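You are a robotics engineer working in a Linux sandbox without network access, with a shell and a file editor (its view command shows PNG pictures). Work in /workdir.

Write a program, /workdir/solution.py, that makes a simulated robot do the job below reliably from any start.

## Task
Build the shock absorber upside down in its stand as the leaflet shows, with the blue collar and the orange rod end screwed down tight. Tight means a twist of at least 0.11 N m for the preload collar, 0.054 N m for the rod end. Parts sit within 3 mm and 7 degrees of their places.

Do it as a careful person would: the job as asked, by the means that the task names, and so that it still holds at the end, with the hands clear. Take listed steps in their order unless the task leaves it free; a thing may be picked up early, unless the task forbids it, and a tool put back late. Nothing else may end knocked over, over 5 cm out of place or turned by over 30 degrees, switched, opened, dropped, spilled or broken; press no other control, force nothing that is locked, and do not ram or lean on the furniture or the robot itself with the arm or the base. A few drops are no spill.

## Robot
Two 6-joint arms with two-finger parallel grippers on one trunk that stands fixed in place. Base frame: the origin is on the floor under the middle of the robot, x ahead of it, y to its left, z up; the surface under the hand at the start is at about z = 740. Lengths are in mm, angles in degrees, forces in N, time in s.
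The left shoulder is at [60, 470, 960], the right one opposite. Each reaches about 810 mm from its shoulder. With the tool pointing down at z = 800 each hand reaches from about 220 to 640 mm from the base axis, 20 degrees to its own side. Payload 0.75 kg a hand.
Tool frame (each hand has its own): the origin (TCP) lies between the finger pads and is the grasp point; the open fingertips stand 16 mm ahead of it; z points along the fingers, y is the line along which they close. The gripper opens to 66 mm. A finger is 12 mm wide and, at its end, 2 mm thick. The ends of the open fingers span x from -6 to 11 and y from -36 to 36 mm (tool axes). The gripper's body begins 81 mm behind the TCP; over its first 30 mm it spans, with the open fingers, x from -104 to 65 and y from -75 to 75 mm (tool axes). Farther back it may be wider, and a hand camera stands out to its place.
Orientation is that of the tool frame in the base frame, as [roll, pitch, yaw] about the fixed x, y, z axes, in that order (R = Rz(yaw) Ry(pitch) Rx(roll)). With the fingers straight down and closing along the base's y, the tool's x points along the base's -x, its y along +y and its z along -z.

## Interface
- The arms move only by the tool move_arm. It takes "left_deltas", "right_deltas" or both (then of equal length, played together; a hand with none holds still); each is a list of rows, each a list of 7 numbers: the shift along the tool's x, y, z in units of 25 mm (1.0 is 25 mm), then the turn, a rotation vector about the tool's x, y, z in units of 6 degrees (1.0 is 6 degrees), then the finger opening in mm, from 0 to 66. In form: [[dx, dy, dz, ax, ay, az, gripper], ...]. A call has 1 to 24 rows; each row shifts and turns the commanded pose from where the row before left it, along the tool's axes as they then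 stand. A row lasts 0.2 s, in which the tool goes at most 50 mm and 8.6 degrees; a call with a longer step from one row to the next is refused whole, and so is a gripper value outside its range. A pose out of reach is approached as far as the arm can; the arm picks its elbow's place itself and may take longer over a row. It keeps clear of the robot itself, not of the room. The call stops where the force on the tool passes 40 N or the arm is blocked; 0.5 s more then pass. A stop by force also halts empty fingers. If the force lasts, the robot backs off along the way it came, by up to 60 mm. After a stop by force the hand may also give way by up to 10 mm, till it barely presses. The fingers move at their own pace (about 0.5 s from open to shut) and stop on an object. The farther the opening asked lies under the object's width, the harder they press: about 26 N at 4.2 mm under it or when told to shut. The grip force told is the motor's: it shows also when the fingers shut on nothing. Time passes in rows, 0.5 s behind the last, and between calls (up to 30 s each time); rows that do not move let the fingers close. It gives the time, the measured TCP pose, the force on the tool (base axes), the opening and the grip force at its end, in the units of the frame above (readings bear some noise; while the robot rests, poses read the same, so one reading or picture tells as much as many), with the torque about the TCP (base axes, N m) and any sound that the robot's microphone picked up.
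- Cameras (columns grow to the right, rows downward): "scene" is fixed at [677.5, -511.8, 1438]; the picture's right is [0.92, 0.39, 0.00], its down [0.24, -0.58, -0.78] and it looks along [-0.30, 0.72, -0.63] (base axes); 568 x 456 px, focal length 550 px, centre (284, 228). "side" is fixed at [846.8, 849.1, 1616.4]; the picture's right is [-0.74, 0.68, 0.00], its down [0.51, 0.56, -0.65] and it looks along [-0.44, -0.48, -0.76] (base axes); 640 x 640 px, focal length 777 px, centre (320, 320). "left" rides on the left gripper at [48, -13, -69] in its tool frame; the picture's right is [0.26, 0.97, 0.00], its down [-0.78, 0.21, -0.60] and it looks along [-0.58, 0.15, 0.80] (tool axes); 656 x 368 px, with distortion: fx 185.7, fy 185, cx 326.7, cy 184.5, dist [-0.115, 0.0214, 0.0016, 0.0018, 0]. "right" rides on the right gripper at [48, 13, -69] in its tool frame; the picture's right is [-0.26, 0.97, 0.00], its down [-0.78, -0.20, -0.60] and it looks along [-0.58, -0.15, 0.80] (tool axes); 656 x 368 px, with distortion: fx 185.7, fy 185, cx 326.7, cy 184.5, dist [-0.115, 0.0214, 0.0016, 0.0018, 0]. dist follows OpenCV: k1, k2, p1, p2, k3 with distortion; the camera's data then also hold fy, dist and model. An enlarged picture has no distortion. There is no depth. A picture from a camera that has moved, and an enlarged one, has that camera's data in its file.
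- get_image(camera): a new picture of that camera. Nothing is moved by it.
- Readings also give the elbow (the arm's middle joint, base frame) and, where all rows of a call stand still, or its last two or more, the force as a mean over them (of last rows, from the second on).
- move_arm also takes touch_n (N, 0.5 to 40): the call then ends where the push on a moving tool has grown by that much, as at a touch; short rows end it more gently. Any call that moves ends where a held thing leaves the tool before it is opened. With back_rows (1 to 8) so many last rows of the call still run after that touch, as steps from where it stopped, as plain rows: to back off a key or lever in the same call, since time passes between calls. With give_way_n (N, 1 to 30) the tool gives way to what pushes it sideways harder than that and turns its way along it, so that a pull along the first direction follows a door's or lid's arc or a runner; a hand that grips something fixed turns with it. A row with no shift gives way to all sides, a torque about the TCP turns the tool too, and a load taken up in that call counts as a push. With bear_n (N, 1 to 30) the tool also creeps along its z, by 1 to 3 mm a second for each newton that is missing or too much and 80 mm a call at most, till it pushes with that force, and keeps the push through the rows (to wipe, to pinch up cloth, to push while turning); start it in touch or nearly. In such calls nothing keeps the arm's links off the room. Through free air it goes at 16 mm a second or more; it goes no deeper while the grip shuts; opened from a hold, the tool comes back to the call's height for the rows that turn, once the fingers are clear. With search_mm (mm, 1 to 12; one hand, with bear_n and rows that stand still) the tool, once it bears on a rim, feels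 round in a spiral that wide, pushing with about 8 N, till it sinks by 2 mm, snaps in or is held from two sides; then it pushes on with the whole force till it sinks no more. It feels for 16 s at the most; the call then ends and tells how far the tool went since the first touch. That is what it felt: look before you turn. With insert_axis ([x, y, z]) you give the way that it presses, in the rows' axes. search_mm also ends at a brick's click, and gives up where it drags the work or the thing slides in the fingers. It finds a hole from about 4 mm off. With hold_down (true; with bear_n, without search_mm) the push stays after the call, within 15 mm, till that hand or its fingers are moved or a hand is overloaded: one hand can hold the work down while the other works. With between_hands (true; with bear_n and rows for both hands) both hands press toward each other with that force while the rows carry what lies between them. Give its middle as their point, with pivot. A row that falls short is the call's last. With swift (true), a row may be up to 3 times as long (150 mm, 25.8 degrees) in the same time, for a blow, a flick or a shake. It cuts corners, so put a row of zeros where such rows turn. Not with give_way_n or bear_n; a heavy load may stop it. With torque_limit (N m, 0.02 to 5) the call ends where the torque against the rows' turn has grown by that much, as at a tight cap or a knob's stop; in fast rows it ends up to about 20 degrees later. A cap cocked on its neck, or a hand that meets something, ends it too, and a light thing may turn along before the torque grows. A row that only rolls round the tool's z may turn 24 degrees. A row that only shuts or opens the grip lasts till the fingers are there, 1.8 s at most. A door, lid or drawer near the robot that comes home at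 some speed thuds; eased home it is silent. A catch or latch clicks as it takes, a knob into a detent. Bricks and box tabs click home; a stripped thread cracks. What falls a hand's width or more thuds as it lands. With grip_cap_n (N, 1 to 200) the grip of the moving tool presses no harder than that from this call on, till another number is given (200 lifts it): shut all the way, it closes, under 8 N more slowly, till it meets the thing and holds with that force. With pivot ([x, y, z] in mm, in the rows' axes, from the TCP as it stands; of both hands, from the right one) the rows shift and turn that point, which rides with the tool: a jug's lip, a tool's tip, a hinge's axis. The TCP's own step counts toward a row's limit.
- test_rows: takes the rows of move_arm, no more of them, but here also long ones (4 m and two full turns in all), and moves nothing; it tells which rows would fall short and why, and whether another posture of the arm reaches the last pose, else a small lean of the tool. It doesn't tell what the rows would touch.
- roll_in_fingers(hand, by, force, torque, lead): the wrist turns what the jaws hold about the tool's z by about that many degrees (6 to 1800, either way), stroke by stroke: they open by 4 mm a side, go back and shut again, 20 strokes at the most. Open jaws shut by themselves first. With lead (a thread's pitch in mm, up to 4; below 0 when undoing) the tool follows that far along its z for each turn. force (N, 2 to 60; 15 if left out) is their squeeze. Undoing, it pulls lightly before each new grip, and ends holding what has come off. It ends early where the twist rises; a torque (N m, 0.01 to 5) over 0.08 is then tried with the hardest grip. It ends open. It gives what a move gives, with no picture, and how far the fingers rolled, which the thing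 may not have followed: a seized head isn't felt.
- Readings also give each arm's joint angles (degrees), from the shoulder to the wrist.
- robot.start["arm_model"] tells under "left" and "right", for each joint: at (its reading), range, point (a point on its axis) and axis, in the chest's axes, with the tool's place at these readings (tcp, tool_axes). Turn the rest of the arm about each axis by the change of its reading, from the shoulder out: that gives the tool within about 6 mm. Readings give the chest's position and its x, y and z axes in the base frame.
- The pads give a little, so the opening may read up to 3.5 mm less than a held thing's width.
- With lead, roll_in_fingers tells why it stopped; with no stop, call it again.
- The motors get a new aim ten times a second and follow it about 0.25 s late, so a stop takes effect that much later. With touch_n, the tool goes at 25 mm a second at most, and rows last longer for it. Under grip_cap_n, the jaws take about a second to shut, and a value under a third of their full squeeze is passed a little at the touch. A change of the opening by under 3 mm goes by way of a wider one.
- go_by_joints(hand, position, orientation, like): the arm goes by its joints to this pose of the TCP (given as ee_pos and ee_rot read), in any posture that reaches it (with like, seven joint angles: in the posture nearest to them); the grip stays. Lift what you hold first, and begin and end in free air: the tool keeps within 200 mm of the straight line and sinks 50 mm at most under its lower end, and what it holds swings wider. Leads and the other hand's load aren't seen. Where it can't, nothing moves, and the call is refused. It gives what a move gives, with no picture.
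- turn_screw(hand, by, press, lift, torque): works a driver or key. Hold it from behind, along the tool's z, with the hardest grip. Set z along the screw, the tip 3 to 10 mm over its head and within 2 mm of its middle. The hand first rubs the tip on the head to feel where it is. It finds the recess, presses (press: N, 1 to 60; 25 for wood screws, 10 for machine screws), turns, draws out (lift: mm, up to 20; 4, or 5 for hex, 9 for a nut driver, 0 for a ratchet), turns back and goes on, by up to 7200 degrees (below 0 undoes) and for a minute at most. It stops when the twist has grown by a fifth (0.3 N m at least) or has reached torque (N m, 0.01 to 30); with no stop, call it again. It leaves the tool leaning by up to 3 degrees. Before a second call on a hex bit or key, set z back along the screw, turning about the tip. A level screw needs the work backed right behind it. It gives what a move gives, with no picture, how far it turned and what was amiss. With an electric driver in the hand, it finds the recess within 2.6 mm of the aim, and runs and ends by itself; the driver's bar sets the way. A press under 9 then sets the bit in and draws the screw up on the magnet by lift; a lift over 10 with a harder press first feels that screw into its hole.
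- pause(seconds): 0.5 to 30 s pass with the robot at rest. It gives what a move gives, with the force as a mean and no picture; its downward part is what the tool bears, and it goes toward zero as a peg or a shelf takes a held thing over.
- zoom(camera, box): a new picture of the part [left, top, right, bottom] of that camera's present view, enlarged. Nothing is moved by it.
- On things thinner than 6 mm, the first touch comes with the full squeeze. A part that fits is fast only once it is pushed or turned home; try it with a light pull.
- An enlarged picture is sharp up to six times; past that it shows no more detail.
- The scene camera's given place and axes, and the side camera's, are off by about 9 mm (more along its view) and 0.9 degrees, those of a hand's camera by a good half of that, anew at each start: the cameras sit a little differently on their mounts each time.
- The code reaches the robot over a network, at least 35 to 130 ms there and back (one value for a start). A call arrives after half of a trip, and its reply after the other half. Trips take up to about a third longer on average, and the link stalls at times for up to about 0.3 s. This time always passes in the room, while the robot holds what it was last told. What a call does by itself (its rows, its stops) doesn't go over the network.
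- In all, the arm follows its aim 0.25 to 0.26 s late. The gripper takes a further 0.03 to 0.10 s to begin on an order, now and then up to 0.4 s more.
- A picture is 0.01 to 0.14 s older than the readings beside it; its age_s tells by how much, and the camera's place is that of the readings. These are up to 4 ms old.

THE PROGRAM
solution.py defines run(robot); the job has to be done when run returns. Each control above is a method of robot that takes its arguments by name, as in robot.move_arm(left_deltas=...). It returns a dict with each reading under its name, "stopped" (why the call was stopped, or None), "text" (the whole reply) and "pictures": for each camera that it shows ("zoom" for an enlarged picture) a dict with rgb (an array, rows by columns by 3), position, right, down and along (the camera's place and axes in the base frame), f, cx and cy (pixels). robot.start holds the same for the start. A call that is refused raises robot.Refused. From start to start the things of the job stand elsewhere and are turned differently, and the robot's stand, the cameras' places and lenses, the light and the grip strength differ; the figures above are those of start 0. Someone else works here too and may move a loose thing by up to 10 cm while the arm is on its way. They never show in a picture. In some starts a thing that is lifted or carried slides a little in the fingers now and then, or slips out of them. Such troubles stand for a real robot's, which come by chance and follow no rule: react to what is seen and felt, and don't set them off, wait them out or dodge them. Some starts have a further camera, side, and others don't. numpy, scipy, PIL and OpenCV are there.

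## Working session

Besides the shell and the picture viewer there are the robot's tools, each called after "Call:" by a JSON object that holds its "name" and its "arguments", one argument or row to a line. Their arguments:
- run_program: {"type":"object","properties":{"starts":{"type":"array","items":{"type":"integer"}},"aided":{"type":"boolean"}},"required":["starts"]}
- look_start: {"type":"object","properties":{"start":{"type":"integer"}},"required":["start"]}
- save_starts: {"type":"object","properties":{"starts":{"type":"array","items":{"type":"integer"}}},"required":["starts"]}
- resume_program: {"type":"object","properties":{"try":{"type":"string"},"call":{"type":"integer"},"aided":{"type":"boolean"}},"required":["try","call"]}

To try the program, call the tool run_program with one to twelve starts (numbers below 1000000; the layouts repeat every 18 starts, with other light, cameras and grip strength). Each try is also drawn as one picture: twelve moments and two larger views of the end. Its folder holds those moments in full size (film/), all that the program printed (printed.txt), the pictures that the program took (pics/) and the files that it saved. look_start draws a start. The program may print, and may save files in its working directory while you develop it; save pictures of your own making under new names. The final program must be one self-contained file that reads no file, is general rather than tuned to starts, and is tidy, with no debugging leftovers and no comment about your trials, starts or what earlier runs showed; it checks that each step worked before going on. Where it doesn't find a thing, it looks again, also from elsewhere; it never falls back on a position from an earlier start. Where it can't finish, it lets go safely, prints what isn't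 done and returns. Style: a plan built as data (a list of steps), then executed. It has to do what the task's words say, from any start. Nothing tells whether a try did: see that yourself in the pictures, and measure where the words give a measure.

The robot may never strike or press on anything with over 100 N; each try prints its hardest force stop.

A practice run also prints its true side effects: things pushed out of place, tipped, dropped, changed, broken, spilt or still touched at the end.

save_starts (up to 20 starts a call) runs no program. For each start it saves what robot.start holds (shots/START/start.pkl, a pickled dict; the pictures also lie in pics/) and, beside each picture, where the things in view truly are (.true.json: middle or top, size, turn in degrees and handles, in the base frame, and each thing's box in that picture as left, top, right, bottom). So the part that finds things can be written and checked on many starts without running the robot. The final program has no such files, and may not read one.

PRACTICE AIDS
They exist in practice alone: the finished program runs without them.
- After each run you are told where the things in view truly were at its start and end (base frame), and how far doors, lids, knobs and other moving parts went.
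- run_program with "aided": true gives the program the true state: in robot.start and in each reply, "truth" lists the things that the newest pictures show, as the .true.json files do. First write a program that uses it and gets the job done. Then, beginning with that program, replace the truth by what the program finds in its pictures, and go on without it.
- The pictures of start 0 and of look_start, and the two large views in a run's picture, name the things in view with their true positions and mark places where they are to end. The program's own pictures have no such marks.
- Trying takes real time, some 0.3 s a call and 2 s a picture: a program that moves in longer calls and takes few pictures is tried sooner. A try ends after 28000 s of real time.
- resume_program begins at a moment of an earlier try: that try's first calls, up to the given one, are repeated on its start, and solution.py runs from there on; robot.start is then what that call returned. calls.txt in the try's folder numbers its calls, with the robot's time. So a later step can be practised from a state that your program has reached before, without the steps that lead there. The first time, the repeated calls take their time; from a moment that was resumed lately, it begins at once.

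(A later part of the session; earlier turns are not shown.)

View /workdir/runs/031_start139/film.png

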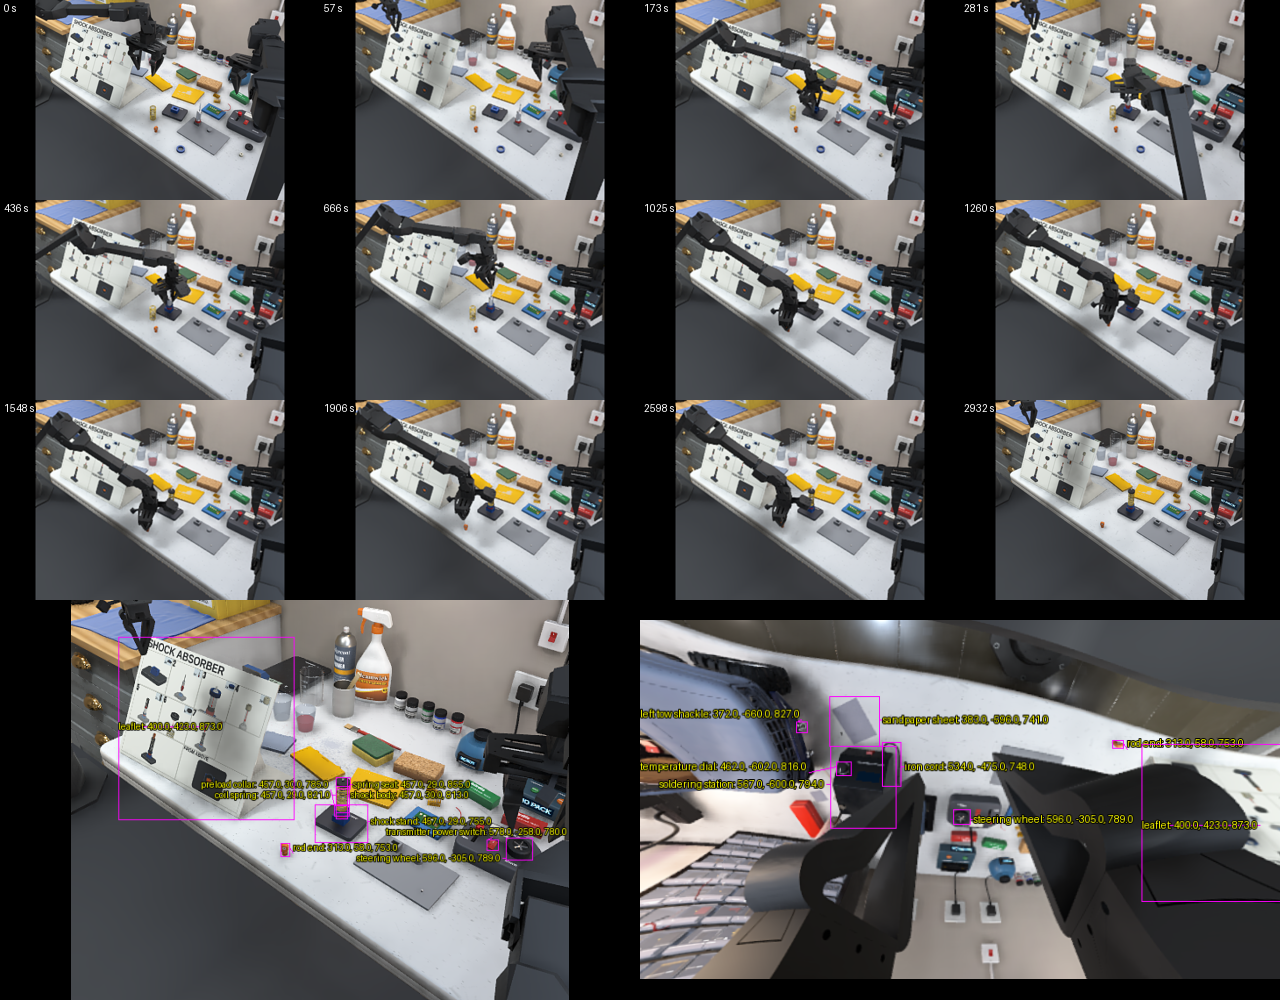

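```bash
cd /workdir; cat src/50_bench.py; sed -n '/def choose_grasp/,/def align_with_holder/p' src/60_job.py
```

```text
# ------------------------------------------------------ the bench, planning

def skin(shape, spacing):
    """Points spread over the sides and tops of a shape."""
    points = []
    for piece in (piece for piece in shape if not piece.flat):
        rings = piece.corners.reshape(2, -1, 3)
        sides = np.roll(rings, -1, 1) - rings

        def shares(length):
            return np.linspace(0, 1, int(length.max() / spacing) + 2)[:, None, None]

        lower, upper = ((ring + shares(norm(sides)) * side).reshape(-1, 3) for ring, side in zip(rings, sides))
        points += [upper + shares(norm(way)) * way for way in (lower - upper, upper.mean(0) - upper)]
    points = np.vstack([each.reshape(-1, 3) for each in points])
    points = points[np.argsort(-points[:, 2], kind="stable")]
    return points[np.unique(np.round(points / spacing), axis=0, return_index=True)[1]]


def upright(pose):
    return angle_between(axis_of(pose), Z) < 5


def levelled(pose):
    return shift([*origin(pose)[:2], TABLE]) @ turn(Z, yaw_of(pose))


def squared_up(kind, pose):
    """A thing's pose with a slight tilt taken out, and with its own y axis level if it is round."""
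    axis = axis_of(pose) * (-1 if kind.reversible and axis_of(pose)[2] < 0 else 1)
    tilt = angle_between(axis, Z)
    tilt -= wrap(tilt, 90) * (abs(wrap(tilt, 90)) < 7 or tilt < 15 and kind.height < 30 and not kind.may_lean())
    frame = turn(Z, heading(axis)) @ turn(Y, tilt)
    if len(kind.yaws) > 1:
        frame = turn(swing(axis, axis_of(frame))) @ shift(-origin(pose)) @ pose
    return shift(kind.middle(pose)) @ frame @ shift(-Z * kind.height / 2)


def hovering(poses, height):
    """Tool poses raised, and drawn aside so that the camera sees past what the fingers hold."""
    return shift(Z * height - 22 * unit(poses[..., :3, 0] * [1, 1, 0])) @ poses


def backed(poses, distance):
    return poses @ shift(-Z * distance)


def leans(kind, least, most):
    """The hand's angles to a thing's axis; on a lying body, those from which the camera sees the tab."""
    angles = dict.fromkeys(side * lean for lean in range(least, most + 1, 5) for side in (-1, 1))
    return [angle for angle in angles if kind is not BODY or angle <= HANDLING[BODY].lean]


@dataclass
class Grasp:
    """A way to take a thing: place is the thing's pose, grip the tool's pose in the thing's frame."""

    cost: float
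    arm: Arm = None
    place: np.ndarray = None
    grip: np.ndarray = None
    direct: bool = True         # whether it goes straight to its place, or is set down first


class Bench:
    """What is known to be on the bench, and the search for poses that keep clear of it."""

    CELL = 5
    ROWS, COLUMNS = np.arange(180, 680, CELL), np.arange(-480, 480, CELL)
    CELLS = grid(ROWS, COLUMNS, [TABLE])
    SKINS = {kind: skin(kind.shape[kind is HOLDER:], 15 if kind is LEAFLET else 5)
             for kind in (STAND, HOLDER, LEAFLET, *PARTS)}

    def __init__(self):
        self.places = {}
        self.built = []
        self.builder = None
        self.lifted_from = np.eye(4)
        self.room = np.zeros(len(self.CELLS))
        self.clutter = np.zeros((0, 3))

    def blinds(self, *but):
        return [(kind.shape, pose) for kind, pose in self.places.items() if kind in PARTS and kind not in but]

    def over(self, kind, points, margin):
        """Which points lie over a thing, or within margin of that."""
        if kind not in self.places:
            return np.zeros(points.shape[:-1], bool)
        frame = levelled(self.places[kind])
        corners = carry(inverse(frame) @ self.places[kind], kind.corners())[:, :2]
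        local = carry(inverse(frame), points)[..., :2]
        return ((local > corners.min(0) - margin) & (local < corners.max(0) + margin)).all(-1)

    def floor(self, points, margin=1.5):
        return TABLE + np.maximum(6.0 * self.over(HOLDER, points, margin), 14.0 * self.over(STAND, points, margin))

    def rested(self, kind, pose):
        """A part's pose, squared up, and set on the floor under it unless it is aslant."""
        pose = squared_up(kind, pose)
        lowest = carry(pose, kind.corners())[:, 2].min()
        floors = self.floor(kind.middle(pose) + grid((-4, 4), (-4, 4), [0]), 0)
        aslant = abs(wrap(angle_between(axis_of(pose), Z), 90)) > 1
        level = np.clip(lowest, TABLE, TABLE + 6) if aslant else floors[abs(floors - lowest).argmin()]
        return shift(Z * (level + kind.corners()[:, 2].min() * abs(axis_of(pose)[2]) - lowest)) @ pose

    def chart(self, views):
        """Map the bare bench and, with a guess at its height, whatever else lies there."""
        seen, bare, coloured = np.zeros((3, len(self.CELLS)), bool)
        for view in views:
            shown, pixels = view.shows(self.CELLS), view.project(self.CELLS)[None]
            seen |= shown
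            bare |= shown & (sample(view.colour("bench"), pixels)[0] > 0.5)
            coloured |= shown & (sample(view.colour("yellow") + view.colour("blue"), pixels)[0] > 0.5)
        known = np.any([self.over(kind, self.CELLS, 10) for kind in self.places], 0)

        def patches(cells):
            image = cells.reshape(len(self.ROWS), -1).astype(np.uint8)
            return cv2.morphologyEx(image, cv2.MORPH_OPEN, np.ones((3, 3), np.uint8))

        self.room = self.CELL * cv2.distanceTransform(1 - patches(~bare & ~known), cv2.DIST_L2, 5).ravel()
        clutter = patches(seen & ~bare & ~known)
        clutter[1::2] = clutter[:, 1::2] = 0
        clutter = clutter.ravel() > 0
        self.clutter = np.vstack([self.CELLS[clutter] + 12 * Z, self.CELLS[clutter & ~coloured] + 42 * Z])

    def clearance(self, arm, angles, opening, points, load=()):
        """How near the hand, its load (pieces in the tool's frame) and the arm come to points, up to 40 mm."""
        pieces = gripper(opening) + list(load)
        normals = np.vstack([piece.normals for piece in pieces])
        offsets = np.concatenate([piece.offsets + 4 * (piece.middle[2] < -70) for piece in pieces])
        high = points[points[:, 2] > TABLE + 100]
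        result = []
        for elbow, pose in zip(*arm.linkage.joints(angles)):
            local = (points - origin(pose)) @ pose[:3, :3]
            local = local[(local[:, 2] < (100 if load else 40)) & (norm(local[:, :2]) < 150)]
            nearest = (local @ normals.T - offsets).reshape(-1, 6).max(1).min(initial=40)
            wrist = carry(pose, -Z * arm.linkage.tool)
            for a, b, radius in ((arm.linkage.shoulder, elbow, 45), (elbow, wrist, 35)):
                along = np.clip((high - a) @ (b - a) / norm(b - a) ** 2, 0, 1)
                nearest = (norm(high - a - np.outer(along, b - a)) - radius).min(initial=nearest)
            result.append(nearest)
        return np.array(result)

    def solids(self, *but):
        return np.vstack([np.zeros((0, 3))] + [carry(pose, self.SKINS[kind])
                                               for kind, pose in self.places.items() if kind not in but])

    def cost(self, arm, poses, opening, *but):
        """How awkward and how tight tool poses are; infinite where they are impossible."""
        angles = arm.linkage.angles(poses.reshape(-1, 4, 4))
        corners = np.vstack([piece.corners for piece in gripper(opening)])
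        placed = carry(poses.reshape(-1, 4, 4), corners)
        above = placed[..., 2] - self.floor(placed) - np.where(corners[:, 2] > 0, 0, 6)
        cost = arm.strain(angles) + np.where(above.min(1) > -0.7, 2 * ramp(above.min(1), 1.2, -0.7), np.inf)
        leaflet = self.solids(*(kind for kind in self.places if kind is not LEAFLET))
        for points, least, ample, weight in ((leaflet, 4, 35, 4), (self.solids(LEAFLET, *but), 0.3, 9, 4),
                                             (self.clutter, -np.inf, 14, 8)):
            possible = np.isfinite(cost)
            if possible.any():
                clear = self.clearance(arm, angles[possible], opening, points)
                cost[possible] += np.where(clear > least, weight * ramp(clear, ample, max(least, -6)) ** 2, np.inf)
        return cost.reshape(poses.shape[:-2])

    def route(self, arm, goal):
        """Joint angles that lead to a pose: directly where there is room, else straight up and over the top."""
        load = []
        if arm.load:
            load = [slab(0, arm.load.height, 2 * arm.load.radius, 2 * arm.load.radius, at=arm.load_pose)]
        corners = np.vstack([piece.corners for piece in gripper(arm.gap) + load])
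        points = np.vstack([self.solids(), self.clutter + 20 * Z])

        def through(poses, fineness):
            stops = arm.linkage.angles(np.array(poses))
            rows = (abs(np.diff(stops, axis=0)) @ [0.3, 0.3, 0.2, 0.15, 0.15, 0.15] * fineness).astype(int) + 1
            return np.vstack([np.linspace(a, b, n + 1)[1:] for a, b, n in zip(stops, stops[1:], rows)])

        def shortfall(poses):
            """How much room is lacking on a way; less is asked for near its ends."""
            path = through(poses[:1] + poses, 3)
            tools = arm.linkage.pose(path)
            clear = np.min([self.clearance(arm, path, arm.gap, points, load), arm.trunk_gap(path) + 20,
                            carry(tools, corners)[..., 2].min(1) - TABLE - 6], 0)
            wanted = [max(2, clear[end] - 2) + 0.15 * norm(origin(tools - tools[end])) for end in (0, -1)]
            return (np.minimum(np.min(wanted, 0), 22) - clear).max()

        rise, routes = [arm.pose], []
        for height in np.arange(min(origin(arm.pose)[2], origin(goal)[2]), 1130, 30):
            if height > origin(arm.pose)[2]:
                rise.append(arm.raised(arm.pose, height))
            rest = [arm.raised(goal, height), goal] if height > origin(goal)[2] else [goal]
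            routes.append((shortfall(rise[-1:] + rest), through(rise + rest, 1)))
            if routes[-1][0] <= 0:
                break
        lacking, path = min(routes, key=lambda route: route[0])
        if lacking > 18:
            arm.snags.append(goal)
            raise Trouble(f"there is no free way for the {arm.hand} arm")
        return path

    def seated(self, kind):
        """The pose that a part has in its place."""
        if kind is BODY or BODY not in self.built:
            return self.places[STAND] @ shift(Z * HANDLING[kind].level)
        return self.places[BODY] @ shift(Z * (HANDLING[kind].level - HANDLING[BODY].level))

    def way_in(self, kind):
        """How far over its place a part meets the slot or the tip of the shaft."""
        return (STAND.height if kind is BODY else HANDLING[BODY].level + BODY.height) - HANDLING[kind].level

    def mounting_costs(self, arm, kind, grips):
        """The turns in which a part can go to its place, and the cost of each with each grip."""
        handling = HANDLING[kind]
        targets = self.seated(kind) @ turn(Z, np.arange(0, 360, 180 if kind is BODY else 15))
        down = shift(Z * handling.thread) @ targets[:, None] @ grips
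        entry = shift(Z * (self.way_in(kind) + 10)) @ targets[:, None] @ grips
        stages = [down, entry, hovering(entry, 8)]
        if kind is ROD_END:
            stages = [arm.reaching(stage) for stage in stages + [down @ turn(Z, angle) for angle in (30, 60, 90)]]
        return targets, np.max([self.cost(arm, stage, handling.opening(), kind) for stage in stages], 0)

    def bare_spots(self, arm, kind):
        """Up to four (point, cost) where an arm could leave a part for the builder."""
        usable = (self.room >= 20) & (self.builder.distance(self.CELLS) < 572) & (self.CELLS[:, 0] > 255)
        cells, room = self.CELLS[usable], self.room[usable]
        for margin in range(60, 15, -10):
            for other in (other for other in self.places if other is not kind):
                taken = self.over(other, cells, margin + (60 if other is LEAFLET else -5 if other is HOLDER else 5))
                room = np.where(taken, np.minimum(room, margin - 10), room)
        costs = (6 * ramp(room, 55, 10) ** 2 + 2 * ramp(self.builder.distance(cells), 520, 572) ** 2
                 + 4 * ramp(arm.distance(cells), 540, 720)
                 + norm(cells - origin(self.places.get(kind, self.lifted_from))) / 200)
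        costs[room < 20] = np.inf
        spots = []
        while len(spots) < 4 and np.isfinite(costs).any():
            spots.append((cells[costs.argmin()], costs.min()))
            costs[norm(cells - spots[-1][0]) < 50] = np.inf
        if not spots:
            raise Trouble(f"there is no room to set the {kind.name} down")
        return spots

    def resting_costs(self, arm, kind, grips):
        """Poses for a part on the bare bench, and the cost of each with each grip.

        They are upright if the grip allows; else the part lies so that the next grip gets it further.
        """
        handling, lean, across = HANDLING[kind], angle_between(axis_of(grips[0]), -Z), grips[0, :3, 1]
        stands = lean < 70
        tilts = np.arange(-handling.rights, handling.rights + 1, 10) if stands else (-90, 90) if lean < 150 else (180,)
        ways = list(product(self.bare_spots(arm, kind), range(0, 360, 30), np.radians(tilts)))
        targets = np.array([shift(spot + Z * (kind.radius * abs(np.sin(tilt)) + kind.height * abs(np.cos(tilt)) / 2))
                            @ turn(Z, yaw) @ turn(across, np.degrees(tilt)) @ shift(-Z * kind.height / 2)
                            for (spot, _), yaw, tilt in ways])
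        extra = np.array([cost + 14 * abs(tilt) * stands for (_, cost), _, tilt in ways])
        if not stands:
            later = np.vstack([handling.grips(lean, 2) for lean in leans(kind, tilts[-1] - 35, tilts[-1] - 35)])
            later = targets[:, None] @ later[abs(later[:, :3, 1] @ across) > 0.99]
            extra += self.cost(self.builder, later, handling.opening(), kind).min(1)
        down = targets[:, None] @ grips
        above = arm.strain(arm.linkage.angles(hovering(down, 50)))
        return targets, np.maximum(self.cost(arm, down, handling.opening(), kind), above) + extra[:, None]

    def grasp(self, arm, kind, placing_costs, least_lean, most_lean):
        """The cheapest way for an arm to take a thing, counting what it then costs to put it down."""
        handling, place = HANDLING[kind], squared_up(kind, self.places[kind])
        ends = [place]
        if kind.reversible and axis_of(place)[2] < 0.5:
            ends.append(place @ shift(Z * kind.height) @ DOWN)
        best = Grasp(np.inf)
        for lean, shallower, end in product(leans(kind, least_lean, most_lean), (0, 2, 4), ends):
            extra = (wrap(lean, 90 if least_lean else 360) / 18) ** 2 + 0.6 * shallower
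            if extra >= best.cost:
                continue
            grips = handling.grips(lean, shallower)
            tools = end @ grips
            stages = (tools, backed(tools, 25), backed(tools, 90), shift(Z * 35) @ tools)
            costs = np.max([self.cost(arm, stage, handling.opening(), kind) for stage in stages], 0)
            costs += extra + (np.degrees(tools[:, 2, 1]) / 7) ** 2 + (handling.width(grips) - handling.widths[1]) / 2
            if costs.min() < best.cost:
                keyed = kind is BODY and placing_costs == self.mounting_costs
                costs += placing_costs(arm, kind, grips if keyed else grips[:1])[1].min(0)
            if costs.min() < best.cost:
                best = Grasp(costs.min(), arm, end, grips[costs.argmin()])
        return best

    def rolling_costs(self, kind, place):
        """The builder's upright grips on a threaded part, from its first tool roll to its last, and their costs."""
        tool = shift(carry(place, Z * HANDLING[kind].hold) + Z * PAD_Z) @ turn(Z, yaw_of(place)) @ DOWN
        tool = self.builder.reaching(tool)
        roll = self.builder.linkage.angles(tool)[5] - self.builder.offsets[5]
        tools = tool @ turn(Z, np.arange(np.ceil(-16.2 - roll / 10), 17 - roll / 10) * 10)
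        costs = self.cost(self.builder, tools, HANDLING[kind].opening(), STAND, *PARTS)
        return tools, costs + angle_between(axis_of(tool), -Z)

    def stroke(self, kind):
        """The tool's pose at the start of a long, free stroke on a part on the shock, and the stroke's angle."""
        tools, costs = self.rolling_costs(kind, self.places[kind])
        sides = np.round(abs(wrap(yaw_of(tools) - yaw_of(self.places[kind]), 180)) / 10)
        extra = np.select([sides == 0, sides == 9], [0, 2], np.inf) if kind is ROD_END else 0 * sides
        cost, first, last = min((costs[first:last + 1].max() + extra[first] + 100 / (last - first), first, last)
                                for last in range(len(tools)) for first in range(last - 2))
        if not np.isfinite(cost):
            raise Trouble(f"there is no room to turn the {kind.name}")
        return tools[first], 10 * (last - first)

    def viewpoints(self):
        """Up to three poses from which the builder can look down on the shock, the handiest first."""
        arm = self.builder
        poses = hovering(self.rolling_costs(ROD_END, self.seated(ROD_END))[0], 30)
        poses = np.array([arm.raised(pose, 0) for pose in poses])
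        rolls = arm.linkage.angles(poses)[:, 5]
        costs = self.cost(arm, poses, 66, STAND, *PARTS) + abs(rolls - arm.angles[5]) / 100
        chosen = []
        while len(chosen) < 3 and np.isfinite(costs).any():
            chosen.append(poses[costs.argmin()])
            costs[abs(rolls - rolls[costs.argmin()]) < 45] = np.inf
        return chosen

    def stand_shift(self):
        """The shift of the stand, none or 36 mm, that gives the builder room and reach to screw."""
        stand = self.places[STAND]
        others = np.vstack([self.solids(STAND), self.clutter, carry(self.places[HOLDER], skin(HOLDER.shape, 10))])
        others = others[others[:, 2] < TABLE + 20]

        def cost(way):
            place = shift(way) @ stand
            room = norm(np.maximum(abs(carry(inverse(place), others)[:, :2]) - [44, 32], 0)).min() - 4
            rolling = [np.minimum(self.rolling_costs(kind, place @ shift(Z * HANDLING[kind].level))[1], 10).mean()
                       for kind in (COLLAR, ROD_END)]
            return sum(rolling) + (3.5 + 6 * ramp(room, 10, 0) if way.any() else 0)

        ways = [np.zeros(3)]
        if cost(ways[0]) > 3.5:
            ways += list(carry(turn(Z, np.arange(0, 360, 15)), X * 36))
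        return min(ways, key=cost)


    def choose_grasp(self, kind):
        """Take a part straight to its place where that is easy; else have either arm set it down handier first."""
        bench, handling = self.bench, HANDLING[kind]
        if kind is STAND:
            return bench.grasp(bench.builder, kind, lambda *_: (None, np.zeros(1)), 0, handling.lean)
        best = min((bench.grasp(arm, kind, bench.mounting_costs, 0, handling.lean)
                    for arm in (self.arms if kind is BODY else [bench.builder])), key=lambda grasp: grasp.cost)
        detour = 7 + min(10, bench.mounting_costs(bench.builder, kind, handling.grips(0)[:1])[1].min())
        for least_lean, most_lean in ((0, 60), (75, 145), (155, 180)):
            if best.cost < (np.inf if least_lean else detour + 1):
                break
            for arm in self.arms:
                grasp = bench.grasp(arm, kind, bench.resting_costs, least_lean, most_lean)
                if grasp.cost + detour < best.cost:
                    best = replace(grasp, cost=grasp.cost + detour, direct=False)
        return best

    def approach(self, kind):
        """Bring open fingers close over a thing that has been seen twice in the same place."""
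        moved = np.inf
        for _ in range(8):
            grasp = self.choose_grasp(kind)
            if grasp.arm is None:
                for arm in self.arms:
                    arm.snags.clear()
                if kind in PARTS:
                    del self.places[kind]
                raise Trouble(f"no hand can get at the {kind.name}")
            arm, self.places[kind] = grasp.arm, grasp.place
            arm.opening = float(HANDLING[kind].width(grasp.grip)) + 14
            self.travel(arm, backed(grasp.place @ grasp.grip, 90))
            if moved > 20:
                moved = self.examine(arm, kind, kind not in (STAND, BODY))
                if kind is BODY:
                    self.align_with_holder(arm)
                continue
            arm.move(backed(grasp.place @ grasp.grip, 28))
            moved = self.examine(arm, kind, kind.may_lean())
            if moved < 5:
                return grasp
        raise Trouble(f"the {kind.name} does not stay put")

    def align_with_holder(self, arm):
```

```bash
cd /workdir; cat dev/mock.py; cat dev/tail.py; cat runs/031_start139/pics/603_zoom.json
```

```text
# whole plan on an ideal robot with vision stubbed: finds crashes and planning dead ends
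import lib
from scene import *
import traceback
class V:
    def __init__(s): s.blinds=[]
    def behind(s,b): return s
    def boldness(s,a,b,c): return np.zeros(len(c))
class Gap(float):
    def __sub__(s,o): return 0.
class M:
    Refused=KeyboardInterrupt;start=st
    def __init__(s): s.P={h:read_pose(st,h) for h in ('left','right')};s.g={h:66. for h in s.P};s.rows=0;s.calls=0;s.kind=STAND;s.tw=0
    def move_arm(s,left_deltas=None,right_deltas=None,**k):
        h='left' if left_deltas else 'right';s.calls+=1;K=s.J.arms[h=='right'].linkage
        for r in left_deltas or right_deltas:
            r=np.array(r);assert norm(r[:3])<=2 and (norm(r[3:6])*6<=8.6 or (not r[:5].any() and abs(r[5])<=4)),r
            s.P[h]=s.P[h]@shift(r[:3]*25)@turn(r[3:6]*6);s.g[h]=r[6] or Gap(HANDLING[s.kind].widths[1]-1);s.rows+=1
            q=K.angles(s.P[h]);assert ((q>K.low)&(q<K.high)).all() and q[2]>5,q
            if not r[6] and not r[:5].any(): s.tw+=r[5]*6
        o={'stopped':None,'text':''};H=HANDLING[s.kind]
        for h,P in s.P.items(): o.update({h+'_ee_pos':origin(P),h+'_ee_rot':Rotation.from_matrix(P[:3,:3]).as_euler('xyz',degrees=True),h+'_finger_gap':s.g[h],h+'_contact_force':[0,0,0],h+'_ft_torque':[0,0,.5*(H.pitch>0 and s.tw>H.winding())]})
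        return o
Arm.PLAY=Arm.PLAY*float(os.environ.get("P",0));Arm.view=lambda s,b:V();Arm.bear=lambda s,f:None
lib.refine=lambda v,k,g,*a,**kw:(.5 if 'axes' in kw else .9,g[len(g)//2 if len(a)>3 else 0]);lib.fit=lambda s,p,*a:p
_r=Bench.route;HI=[]
def route(s,a,g): p=_r(s,a,g);HI.append(round(origin(a.linkage.pose(p))[:,2].max()-max(origin(g)[2],origin(a.pose)[2])));return p
Bench.route=route
def go(s,prep=None,upto=None):
    J,B,A=scene(s);m=M();m.J=J;t0=time.time();HI.clear()
    if prep: prep(J,B)
    for a in A:a.robot=m;a.snags.append(shift([300,0,1500]))
    for step in PLAN:
        if step.action in (Job.calibrate,Job.survey): continue
        if step.arguments and m.kind is not step.arguments[0]:
            if m.kind is upto: break
            m.kind=step.arguments[0];m.tw=0
        try:
            if not perform(m,J,replace(step,tries=2)): print(s,'FAILED',step.what);return False
        except Exception: print(s,traceback.format_exc()[-900:]);return False
    print(s,'ok calls',m.calls,'rows',m.rows,'cpu',round(time.time()-t0),'detours',[h for h in HI if h>70],flush=True);return True
if __name__=='__main__':
    for s in eval(sys.argv[1]): go(s)


# ======================= development only =======================
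import pickle, time, traceback
np.set_printoptions(precision=1, suppress=True, linewidth=220)
cv2.setNumThreads(1)
class Log:
    def __init__(s, robot):
        s.r = robot; s.start = robot.start; s.Refused = robot.Refused; s.truth = {}; s.age = {}; s.log = []; s.ev = []; s.log.append(('start', {}, s.slim(robot.start))); s.t = 0
    def slim(s, r):
        for t in r.get('truth', []): s.truth[t['name']] = t; s.age[t['name']] = len(s.log)
        r = {k: v for k, v in r.items()}; r['real'] = time.time(); r['text'] = r['text'][:1800]
        r['pictures'] = {c: {k: (cv2.imencode('.jpg', v[..., ::-1], [1, 96, cv2.IMWRITE_JPEG_SAMPLING_FACTOR, cv2.IMWRITE_JPEG_SAMPLING_FACTOR_444])[1] if k == 'rgb' else v) for k, v in p.items()} for c, p in r.get('pictures', {}).items()}; return r
    def __getattr__(s, n):
        def f(**k):
            if time.time() - T0 > LIMIT or len(TROUBLES) > MOST: raise SystemError('dev limit')
            r = getattr(s.r, n)(**k); s.log.append((n, k, s.slim(r))); s.t = r.get('time_s', s.t)
            x = [l for l in r['text'].split('\n') if n != 'zoom' and l and not l.startswith(('left_', 'right_', 'chest', 'time_s', 'left joints', 'right joints', 'truth', 'head pan', 'stops so far'))]
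            if x: say('   !!', ' / '.join(x)[:260])
            return r
        return f
def say(*a): print(f'{len(LOG.log)-1:4d}', *a)
TN = {'stand': 'shock stand', 'holder': 'shock parts holder'}
def versus(kind, pose):
    if pose is None: return 'none'
    t = LOG.truth.get(TN.get(kind.name, kind.name)); m = kind.middle(pose)
    s = f'{m} y{yaw_of(pose):.1f} t{angle_between(axis_of(pose), Z):.1f}'
    return s + (f" | err {m - t['centre']} y{t['yaw']:.0f} t{t['tilt']}{'' if LOG.age[t['name']] >= len(LOG.log)-2 else ' (old)'}" if t else '')
DEPTH = [0]
_spot, _refine, _view = spot, refine, Arm.view
def spot(view, kind, *a):
    DEPTH[0] += 1; r = _spot(view, kind, *a); DEPTH[0] -= 1; return r
def refine(view, kind, *a, **k):
    r = _refine(view, kind, *a, **k)
    if not DEPTH[0]:
        say(f'      see {kind.name} {r[0]:.2f}', versus(kind, r[1]))
        LOG.ev.append(dict(call=view.call, kind=kind.name, merit=r[0], pose=r[1], camera=view.camera, args=a, kw=k, blinds=[(next((K.name for K in (STAND, *PARTS) if K.shape is sh), view.gap), P) for sh, P in view.blinds]))
    return r
def view_(self, box):
    v = _view(self, box); v.call = len(LOG.log) - 1; v.gap = self.gap; LOG.log[-1][2]['camera'] = v.camera; LOG.log[-1][2]['tool'] = self.pose; return v
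Arm.view = view_
def trace(cls, name, after, before=None):
    f = getattr(cls, name)
    def g(self, *a, **k):
        if before: say(before(self, *a))
        r = f(self, *a, **k); x = after and after(self, r, *a)
        if x: say(x)
        return r
    setattr(cls, name, g)
TR = []
def _l(s, r, point, line, height, *a):
    x = f'      lower to {height:.1f} {r} ' + ' '.join(f'({p[0]:.1f},{p[1]:.1f},{p[2] + origin(line)[2] - height:.1f}|{F:.0f})' for P, F in TR for p in [carry(inverse(line) @ P, point)]); return x
_lower, _settle = Arm.lower, Arm.settle
def lower_(s, *a): TR.clear(); r = _lower(s, *a); say(_l(s, r, *a)); return r
def settle_(s, goal, point, *a):
    TR.clear(); TR.append((s.pose, 0)); _settle(s, goal, point, *a); say('      settle', *[carry(P, point) - carry(goal, point) for P, F in TR], f'ang {angle_between(axis_of(goal), axis_of(s.pose)):.1f} F{TR[-1][1]:.0f}')
Arm.lower, Arm.settle = lower_, settle_
def _s(s, r, *a):
    e = LOG.log[-1][2]; TR.append((s.pose, e[s.hand + '_contact_force'][2])); e['qc'] = s.command; e['q'] = s.reading
trace(Arm, '_send', _s)
trace(Arm, 'grip', lambda s, r, o: f'      grip {s.hand} {o:.0f} -> {s.gap}' if o == 0 else '')
TW = []
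trace(Arm, 'roll', lambda s, r, *a: TW.append(f'{s.angles[5]:.0f}:{s.twist:.2f}/{s.push:.0f}' + ('S' if r else '')))
def rel(kind):
    T = LOG.truth
    return f"rel {wrap(T[kind.name]['yaw'] - T['shock body']['yaw'])} z {T[kind.name]['centre'][2]} stand {T['shock stand']['yaw']}" if T else ''
trace(Job, 'leave', None, lambda s, a: f'    leave {a.load.name} ' + rel(a.load))
def _w(s, r, arm, h, *a): kind = COLLAR if h is HANDLING[COLLAR] else ROD_END; x = f'    wind {r} {s.turned[kind]:.0f} {rel(kind)} gap {arm.gap} ' + ' '.join(TW); TW.clear(); return x
trace(Job, 'pull_tight', _w)
trace(Job, 'choose_grasp', lambda s, g, k: f'    grasp {k.name} {g.cost:.1f} ' + (f'{g.arm.hand} direct={g.direct} lean {angle_between(axis_of(g.grip), -Z):.0f} q {g.arm.linkage.angles(g.place @ g.grip).round()}' if g.arm else ''))
trace(Job, 'recognise', lambda s, r, k, v: f'    recognise {k.name} {r} ' + versus(k, s.places.get(k)))
trace(Job, 'examine_shaft', lambda s, r, a: f'      shaft tip off {carry(inverse(s.bench.seated(BODY)) @ s.places[BODY], Z * 115)} ' + versus(BODY, s.places[BODY]))
trace(Job, 'examine_load', lambda s, r, a: f'      in hand {carry(a.load_pose, Z * HANDLING[a.load].hold)} axis {np.degrees(axis_of(a.load_pose)[:2])} gap {a.gap}')
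trace(Job, 'travel', lambda s, r, a, g: f'    travel {a.hand} {origin(g).round()} err {origin(a.pose) - origin(g)} q {a.angles.round()}')
for _n in ('set_down', 'insert'): trace(Job, _n, None, lambda s, a, _n=_n: f'  {_n} {a.load.name}')
_perform, _run = perform, run
def perform(robot, job, step):
    say(f'STEP {step.what}  t={LOG.t:.0f} real={time.time() - T0:.0f} cpu={time.process_time():.0f}'); r = _perform(robot, job, step)
    if step.action.__name__ == 'calibrate': say('offsets', *[(a.offsets * 10).round() / 10 for a in job.arms])
    return r and step.what != STOP_AFTER
def run(robot):
    global LOG, T0
    LOG = Log(robot); T0 = time.time()
    try: _run(LOG)
    except Exception: print(traceback.format_exc())
    finally: pickle.dump(LOG.log, open('log.pkl', 'wb')); pickle.dump(LOG.ev, open('ev.pkl', 'wb'))
_print = print
def print(*a):
    _print(*a, file=open('trace.txt', 'a'))
    if not str(a[0])[:4].strip().isdigit(): _print(*a); TROUBLES.append(a)
STANDS = {0: [352.0, 237.0], 1: [459.0, 65.0], 2: [482.0, 187.0], 3: [375.0, 115.0], 4: [447.0, 132.0], 5: [487.0, 139.0], 6: [393.0, 208.0], 7: [467.0, 225.0], 8: [436.0, 225.0], 9: [502.0, 119.0], 10: [425.0, 242.0], 11: [363.0, 130.0], 12: [455.0, 183.0], 13: [465.0, 11.0], 14: [341.0, 84.0], 15: [413.0, 109.0], 16: [381.0, 127.0], 17: [346.0, 226.0]}
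_move = Arm.move
def move_(arm, goal, step=25.0):
    if arm.load and step == 10 and 'truth' in LOG.start:
        t = next((t for l in LOG.log for t in l[2].get('truth', []) if t['name'] == 'shock stand'))
        layout = min(STANDS, key=lambda k: norm(np.array(STANDS[k]) - t['centre'][:2]))
        if arm.load in FAKE.get(layout, []):
            FAKE[layout].remove(arm.load); a = 1.7 * layout + len(FAKE[layout]); side = (6 + 6 * (arm.load is BODY)) * np.array([np.cos(a), np.sin(a), -.5])
            _move(arm, shift(side) @ goal @ turn(Y, 7), 10); say('   !! FAKE DROP', arm.load.name, origin(arm.pose))
            arm.grip(arm.gap + 6); _move(arm, shift(Z * 45) @ arm.pose); arm.grip(0); raise Trouble('fake drop')
    _move(arm, goal, step)
Arm.move = move_
trace(Arm, 'trim', lambda s, r, d: f'      trim {s.hand} {d:.1f}')
trace(Arm, 'drag', lambda s, r, w: f'      drag {w} to {origin(s.pose)}', lambda s, w: f'      drag from {origin(s.pose)}')
FAKE = {}
TROUBLES = []; LIMIT = 4000; MOST = 8cat: runs/031_start139/pics/603_zoom.json: No such file or directory
```

```bash
cd /workdir; cat src/30_kin.py src/40_arm.py
```

```text
# -------------------------------------------------------------- kinematics

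class Linkage:
    """An arm's geometry. Its angles: heading, upper arm, elbow, forearm roll, wrist, tool roll."""

    FLANGE = turn(Y, 90)

    def __init__(self, start, hand):
        model = start["arm_model"][hand]
        chest = np.round(start["chest position"])
        points = np.array(model["point"])
        self.shoulder = chest + points[1]
        self.upper, self.fore = norm(points[3] - points[1]), norm(points[5] - points[3])
        self.tool = norm(model["tcp"] - points[5])
        pose = shift(chest + model["tcp"])
        pose[:3, :3] = np.transpose(model["tool_axes"])
        used = [0, 1, 3, 4, 5, 6]
        zero = (self.angles(pose) - np.array(model["at"])[used]) * [0, 1, 1, 0, 1, 0]
        self.low, self.high = np.array(model["range"])[used].T + zero

    def joints(self, q):
        """The elbow's place and the tool's pose."""
        q = np.moveaxis(np.asarray(q, float), -1, 0)
        elbow = shift(self.shoulder) @ turn(Z, q[0]) @ turn(Y, q[1]) @ shift(X * self.upper)
        wrist = elbow @ turn(Y, q[2]) @ shift(X * self.fore) @ turn(X, q[3]) @ turn(Y, q[4])
        return origin(elbow), wrist @ turn(X, q[5]) @ shift(X * self.tool) @ self.FLANGE

    def pose(self, q):
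        return self.joints(q)[1]

    def angles(self, pose):
        """The angles for a pose, elbow up and wrist bent; out of reach the elbow is straight."""
        reach = origin(pose) - axis_of(pose) * self.tool - self.shoulder
        length = norm(reach)
        cosine = (length ** 2 - self.upper ** 2 - self.fore ** 2) / (2 * self.upper * self.fore)
        elbow = np.arccos(np.clip(cosine, -1, 1))
        raised = np.arctan2(self.fore * np.sin(elbow), self.upper + self.fore * np.cos(elbow))
        upper, elbow = np.degrees([-np.arcsin(reach[..., 2] / length) - raised, elbow])
        m = turn(Y, -upper - elbow) @ turn(Z, -heading(reach)) @ pose @ self.FLANGE.T
        wrist = np.degrees([np.arctan2(m[..., 1, 0], -m[..., 2, 0]), np.arccos(np.clip(m[..., 0, 0], -1, 1)),
                            np.arctan2(m[..., 0, 1], m[..., 0, 2])])
        return np.stack([heading(reach), upper, elbow, *wrist], -1)


def read_pose(reply, hand):
    pose = shift(reply[hand + "_ee_pos"])
    pose[:3, :3] = Rotation.from_euler("xyz", reply[hand + "_ee_rot"], degrees=True).as_matrix()
    return pose


def camera_pose(picture):
    pose = shift(picture["position"])
    pose[:3, :3] = Rotation.from_matrix(np.c_[picture["right"], picture["down"], picture["along"]]).as_matrix()
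    return pose


class Arm:
    """One arm: its calibration, its camera, and its motion through the play of its soft joints."""

    PLAY = np.array([0.15, 0.72, 0.38, 0.13, 0.17, 0.15])
    REACH = 597                 # from shoulder to wrist, with the elbow still a little bent
    HULL = np.vstack([np.linspace(*piece.corners[piece.edges.T], 6).reshape(-1, 3) for piece in gripper(45)])

    def __init__(self, robot, hand):
        self.robot, self.hand = robot, hand
        self.linkage = Linkage(robot.start, hand)
        self.side = np.sign(self.linkage.shoulder[1])
        self.lens = robot.start["pictures"][hand]
        self.told_mount = self.mount = inverse(read_pose(robot.start, hand)) @ camera_pose(self.lens)
        self.offsets = np.zeros(6)
        self.opening = 66.0
        self.load, self.load_pose = None, None
        self.snags = []         # tool poses that have given trouble
        self._read(robot.start)
        self.command, self.play = self.reading, np.zeros(6)

    def _read(self, reply):
        pose = read_pose(reply, self.hand)
        self.reading = self.linkage.angles(pose)
        self.gap = reply[self.hand + "_finger_gap"]
        self.push = reply[self.hand + "_contact_force"][2]
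        self.twist = -float(np.dot(reply[self.hand + "_ft_torque"], axis_of(pose)))

    @property
    def angles(self):
        return self.reading + self.offsets

    @property
    def pose(self):
        return self.linkage.pose(self.angles)

    def trim(self, rise):
        """Correct the calibration, the tool being so much higher than it was thought to be."""
        self.offsets = self.offsets + self.linkage.angles(shift(Z * rise) @ self.pose) - self.angles

    def distance(self, points):
        """How far points lie from the shoulder, seen from above."""
        return norm((points - self.linkage.shoulder)[..., :2])

    def trunk_gap(self, angles):
        """How far the hand stays from the zone round the robot's own platform, which it will not enter."""
        hull = carry(self.linkage.pose(angles - self.offsets), self.HULL)
        return np.maximum(hull[..., 0] - 188, hull[..., 2] - 848).min(-1)

    def strain(self, angles):
        """How awkward postures are; infinite for those that the arm cannot take."""
        q, poses = angles - self.offsets, self.linkage.pose(angles)
        spare = np.minimum(q - self.linkage.low, self.linkage.high - q).min(-1)
        _, _, elbow, forearm, wrist, roll = np.moveaxis(q, -1, 0)
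        cost = 3 * ramp(elbow, 45, 22) ** 2 + 3 * ramp(wrist, 40, 15) ** 2 + (forearm / 50) ** 2 + (roll / 150) ** 2
        cost += 3 * ramp(spare, 6, 2)
        for snag in self.snags:
            cost += 4 * (norm(origin(poses - snag)) < 50) * (norm(rotation_vector(poses @ inverse(snag))) < 25)
        return np.where((spare > 2) & (elbow > 15) & (wrist > 15) & (self.trunk_gap(angles) > 0), cost, np.inf)

    def stretch(self, poses):
        """The way from the shoulder to the wrist for tool poses."""
        return carry(poses, -Z * self.linkage.tool) - self.linkage.shoulder

    def raised(self, pose, height):
        """A pose lifted to a height, and drawn in as far as the arm's reach demands."""
        pose = shift(Z * max(0, height - origin(pose)[2])) @ pose
        stretch = self.stretch(pose)
        excess = norm(stretch[:2]) - np.sqrt(self.REACH ** 2 - stretch[2] ** 2)
        return shift(-unit(stretch * [1, 1, 0]) * max(0, excess)) @ pose

    def reaching(self, poses):
        """Upright tool poses, leant about the pads by the few degrees that the arm's reach may demand."""
        stretch = self.stretch(poses)
        lean = np.clip(np.degrees((norm(stretch) - self.REACH) / self.linkage.tool), 0, 4)
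        return turned_about(poses, carry(poses, Z * PAD_Z), unit(np.cross(stretch, Z)) * lean[..., None])

    def _send(self, commands, **options):
        """Play joint commands as rows. Gives the reason if the arm did not get to their end."""
        poses = self.linkage.pose(np.vstack([self.command, commands]))
        steps = inverse(poses[:-1]) @ poses[1:]
        rows = np.c_[origin(steps) / 25, rotation_vector(steps) / 6, np.full(len(steps), self.opening)].round(7)
        lag = self.command - self.reading
        for first in range(0, len(rows), 24):
            reply = self.robot.move_arm(**{self.hand + "_deltas": rows[first:first + 24].tolist()}, **options)
            self._read(reply)
            self.command = commands[min(first + 24, len(rows)) - 1]
            behind = norm(origin(self.linkage.pose(self.command) - read_pose(reply, self.hand)))
            if reply["stopped"] or "out of reach" in reply["text"] or behind > 45:
                self.command, self.play = self.reading, np.zeros(6)
                return reply["stopped"] or "it fell short"
        self.play = self.play + self.command - self.reading - lag
        return None

    def follow(self, path):
        """Move through joint angles, leading each joint by its play."""
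        path = np.clip(path, self.linkage.low + self.offsets + 1, self.linkage.high + self.offsets - 1)
        start, last, play, commands = self.angles, self.angles, self.play, []
        for angles in path:
            moving = abs(angles - last) > 0.04
            play = np.where(moving, np.sign(angles - last) * self.PLAY, play)
            last = np.where(moving, angles, last)
            commands.append(self.command + angles - start + play - self.play)
        stopped = self._send(commands + commands[-1:] * 2)
        if stopped:
            if self.holds() or not self.load:
                self.snags.append(self.linkage.pose(path[-1]))
            raise Trouble(f"the {self.hand} arm was stopped: {stopped}")
        short = abs(path[-1] - start)[:5].max() < 3
        self.play = np.clip(play + short * (path[-1] - self.angles), -self.PLAY, self.PLAY)

    def move(self, goal, step=25.0):
        """Move the tool straight to a pose."""
        start = self.pose
        rows = max(norm(origin(goal) - origin(start)) / step, norm(rotation_vector(goal @ inverse(start))) / 6)
        self.follow(self.linkage.angles(between(start, goal, np.linspace(0, 1, int(rows) + 2)[1:])))

    def rise(self, height, step=8.0):
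        """Go straight up to a height; where the reach ends, lean a little and then draw in."""
        start = self.pose
        lifts = np.linspace(0, max(0, height - origin(start)[2]), int(abs(height - origin(start)[2]) / step) + 2)[1:]
        self.follow(self.linkage.angles(np.array([self.raised(self.reaching(shift(Z * lift) @ start), 0)
                                                  for lift in lifts])))

    def nudge(self, point, sideways, down=0.0):
        """Shift a point of the tool a little, sideways by the joints with least play. Gives how high it is left."""
        angles = self.linkage.angles(shift(-down * Z) @ self.pose)
        fine = np.eye(6)[[0, 4]]
        rates = (carry(self.linkage.pose(angles + 0.1 * fine), point) - carry(self.linkage.pose(angles), point)) * 10
        angles = angles + np.clip(np.linalg.solve(rates[:, :2].T, sideways[:2]), -1.5, 1.5) @ fine
        self.follow(np.linspace(self.angles, angles, 3 + int(abs(down) / 4))[1:])
        return (carry(self.pose, point) - carry(self.linkage.pose(angles), point))[2]

    def settle(self, goal, point, tolerance=1.0):
        """Correct until a point of the tool is where the pose goal has it."""
        for _ in range(8):
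            error = carry(goal, point) - carry(self.pose, point)
            if self.push > 6.5:     # the fingertips have met what lies under them
                goal = shift(Z * max(0, 1.3 - error[2])) @ goal
                self.ease()
                self.move(goal, 4)
            elif abs(error[2]) > 1.2 * tolerance or norm(error[:2]) > 3 * tolerance:
                self.move(goal, 4)
            elif norm(error[:2]) > tolerance:
                self.nudge(point, error)
            else:
                return

    def lower(self, point, line, height, step, tolerance):
        """Lower a point of the tool along the z axis of the pose line. Gives whether it got to the height."""
        pressed, waited = 0.0, 0
        for _ in range(60):
            here = carry(self.pose, point)
            error = origin(line) + axis_of(line) * (here - origin(line))[2] / axis_of(line)[2] - here
            aside = norm(error) > tolerance and waited < (5 if pressed < 2 else 2)
            stalled = pressed > np.interp(self.push, [7, 8, 13], [8, 2, 0.5])
            if stalled or (here[2] < height + 0.5 and not aside):
                break
            waited = waited + 1 if aside else 0
            down = 0.0 if aside else np.clip(here[2] - height, 1.2, step)
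            pressed = max(0.0, pressed + self.nudge(point, error * (norm(error) > 0.4 * tolerance), down) - 0.1 * down)
        reached = carry(self.pose, point)[2] < height + 1.5
        self.ease()
        return reached

    def ease(self):
        """Take back the push that has built up while the tool was held up."""
        play = self.play
        self.bear(min(self.push, 2))
        self.play = play

    def drag(self, way):
        """Pull what the fingers hold along the bench, then take the strain off the arm."""
        goal, lag, play = shift(way) @ self.pose, self.command - self.reading, self.play
        for _ in range(6):
            if origin(goal - self.pose) @ unit(way) > 6:
                self.move(between(self.pose, goal, [0.7])[0], 4)
        self._send([self.reading + lag])
        self.play = play

    def bear(self, force):
        """Rest the tool on what is under it with so many N; each mm of aim adds about one."""
        for _ in range(4):
            missing = np.clip(force - self.push, -12, 8)
            if abs(missing) < 2:
                break
            self._send([self.linkage.angles(shift(-missing * Z) @ self.linkage.pose(self.command))])

    def roll(self, angle, rate, **options):
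        """Turn the tool about its own axis, by rate degrees a row."""
        shares = np.linspace(0, 1, int(abs(angle) / rate) + 2)[1:]
        return self._send(self.command + np.outer(shares, np.eye(6)[5] * angle), **options)

    def grip(self, opening):
        self.opening = float(np.clip(opening, 0, 66))
        self._send([self.command])

    def pinch(self, width):
        """Shut the fingers on a thing so wide, and anew if it has cocked between them."""
        self.grip(0)
        for _ in range(2):
            if self.gap > width - 0.75:
                self.grip(self.gap + 5)
                self.grip(0)

    def holds(self):
        """Whether the shut fingers stand as wide as their load is."""
        return self.load is not None and -3.8 < self.gap - HANDLING[self.load].width(inverse(self.load_pose)) < 1.2

    def blinds(self):
        return [(self.load.shape, self.pose @ self.load_pose)] if self.load else []

    def release(self, room=20.0):
        self.load = self.load_pose = None
        self.grip(self.gap + room)

    def view(self, box):
        picture = self.robot.zoom(camera=self.hand, box=[int(edge) for edge in box])["pictures"]["zoom"]
        return View(picture, self.pose @ self.mount, [(fingers(self.gap), self.pose)])

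    def find_mount(self):
        """Find the camera's true pose on the hand from the outlines of the fingers."""
        sights = []
        for opening in (24, 45, 66):
            self.grip(opening)
            view = self.view((207, 90, 447, 230))
            view.camera, view.blinds = np.eye(4), []
            sights.append((view, fingers(self.gap)))
        shifts = grid(range(-18, 19, 3), range(-18, 19, 3), range(-27, 28, 3))
        told = inverse(self.told_mount)
        likeness = sum(view.likeness(shape, told, shifts) for view, shape in sights)
        tools = [fit(sights, guess, np.array([8, 8, 8, 0.7, 0.7, 0.7]), guess, 3)
                 for guess in shift(shifts[np.argsort(-likeness)[:8]]) @ told]
        sure, tool = ranked((np.mean([view.agreement(shape, tool) for view, shape in sights]), tool)
                            for tool in tools)[0]
        self.mount = inverse(tool)
        return sure > 0.75

    def look(self, points, margin):
        """A view that takes in these points and so many mm around them."""
        around = (np.reshape(points, (-1, 1, 3)) + margin * np.vstack([np.eye(3), -np.eye(3)])).reshape(-1, 3)
        local = carry(inverse(self.pose @ self.mount), around)
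        flat = local[:, :2] / np.maximum(local[:, 2:], 0.4 * norm(local)[:, None])
        squared = (flat ** 2).sum(1, keepdims=True)
        bent = flat * (1 + self.lens["dist"][0] * squared + self.lens["dist"][1] * squared ** 2)
        pixels = bent * self.lens["f"] + [self.lens["cx"], self.lens["cy"]]
        size = np.array(self.lens["rgb"].shape[1::-1])
        low, high = np.clip([pixels.min(0), pixels.max(0)], 0, size)
        half = np.clip((high - low) / 2, 55, 170)
        middle = np.clip((low + high) / 2, half, size - half)
        return self.view(np.r_[middle - half, middle + half])


def calibrate(sightings):
    """Set the arms' joint offsets from sightings (arm, kind, tool pose, seen pose) of things flat on the bench."""
    arms = list(dict.fromkeys(sighting[0] for sighting in sightings))
    records = [(arm, kind, arm.linkage.angles(tool) - arm.offsets, inverse(tool) @ seen)
               for arm, kind, tool, seen in sightings]

    def residuals(x, scale):
        offsets = dict(zip(arms, x.reshape(-1, 6)))
        misfits = [x / 2.5]
        for landmark in dict.fromkeys(record[1] for record in records):
            poses = np.array([arm.linkage.pose(reading + offsets[arm]) @ local
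                              for arm, kind, reading, local in records if kind is landmark])
            free = np.c_[origin(poses)[:, :2], 2 * wrap(yaw_of(poses) - yaw_of(poses[0]), 180)]
            known = np.c_[(origin(poses)[:, 2] - TABLE) / 2, 1.5 * np.degrees(axis_of(poses)[:, :2])]
            misfits.append(2 * scale * softened(np.c_[free - free.mean(0), known], scale).ravel())
        return np.concatenate(misfits)

    x = np.concatenate([arm.offsets for arm in arms])
    for scale in (30, 4, 1):
        x = least_squares(residuals, x, args=(scale,), max_nfev=15).x
    for arm, offsets in zip(arms, x.reshape(-1, 6)):
        arm.offsets = offsets
```

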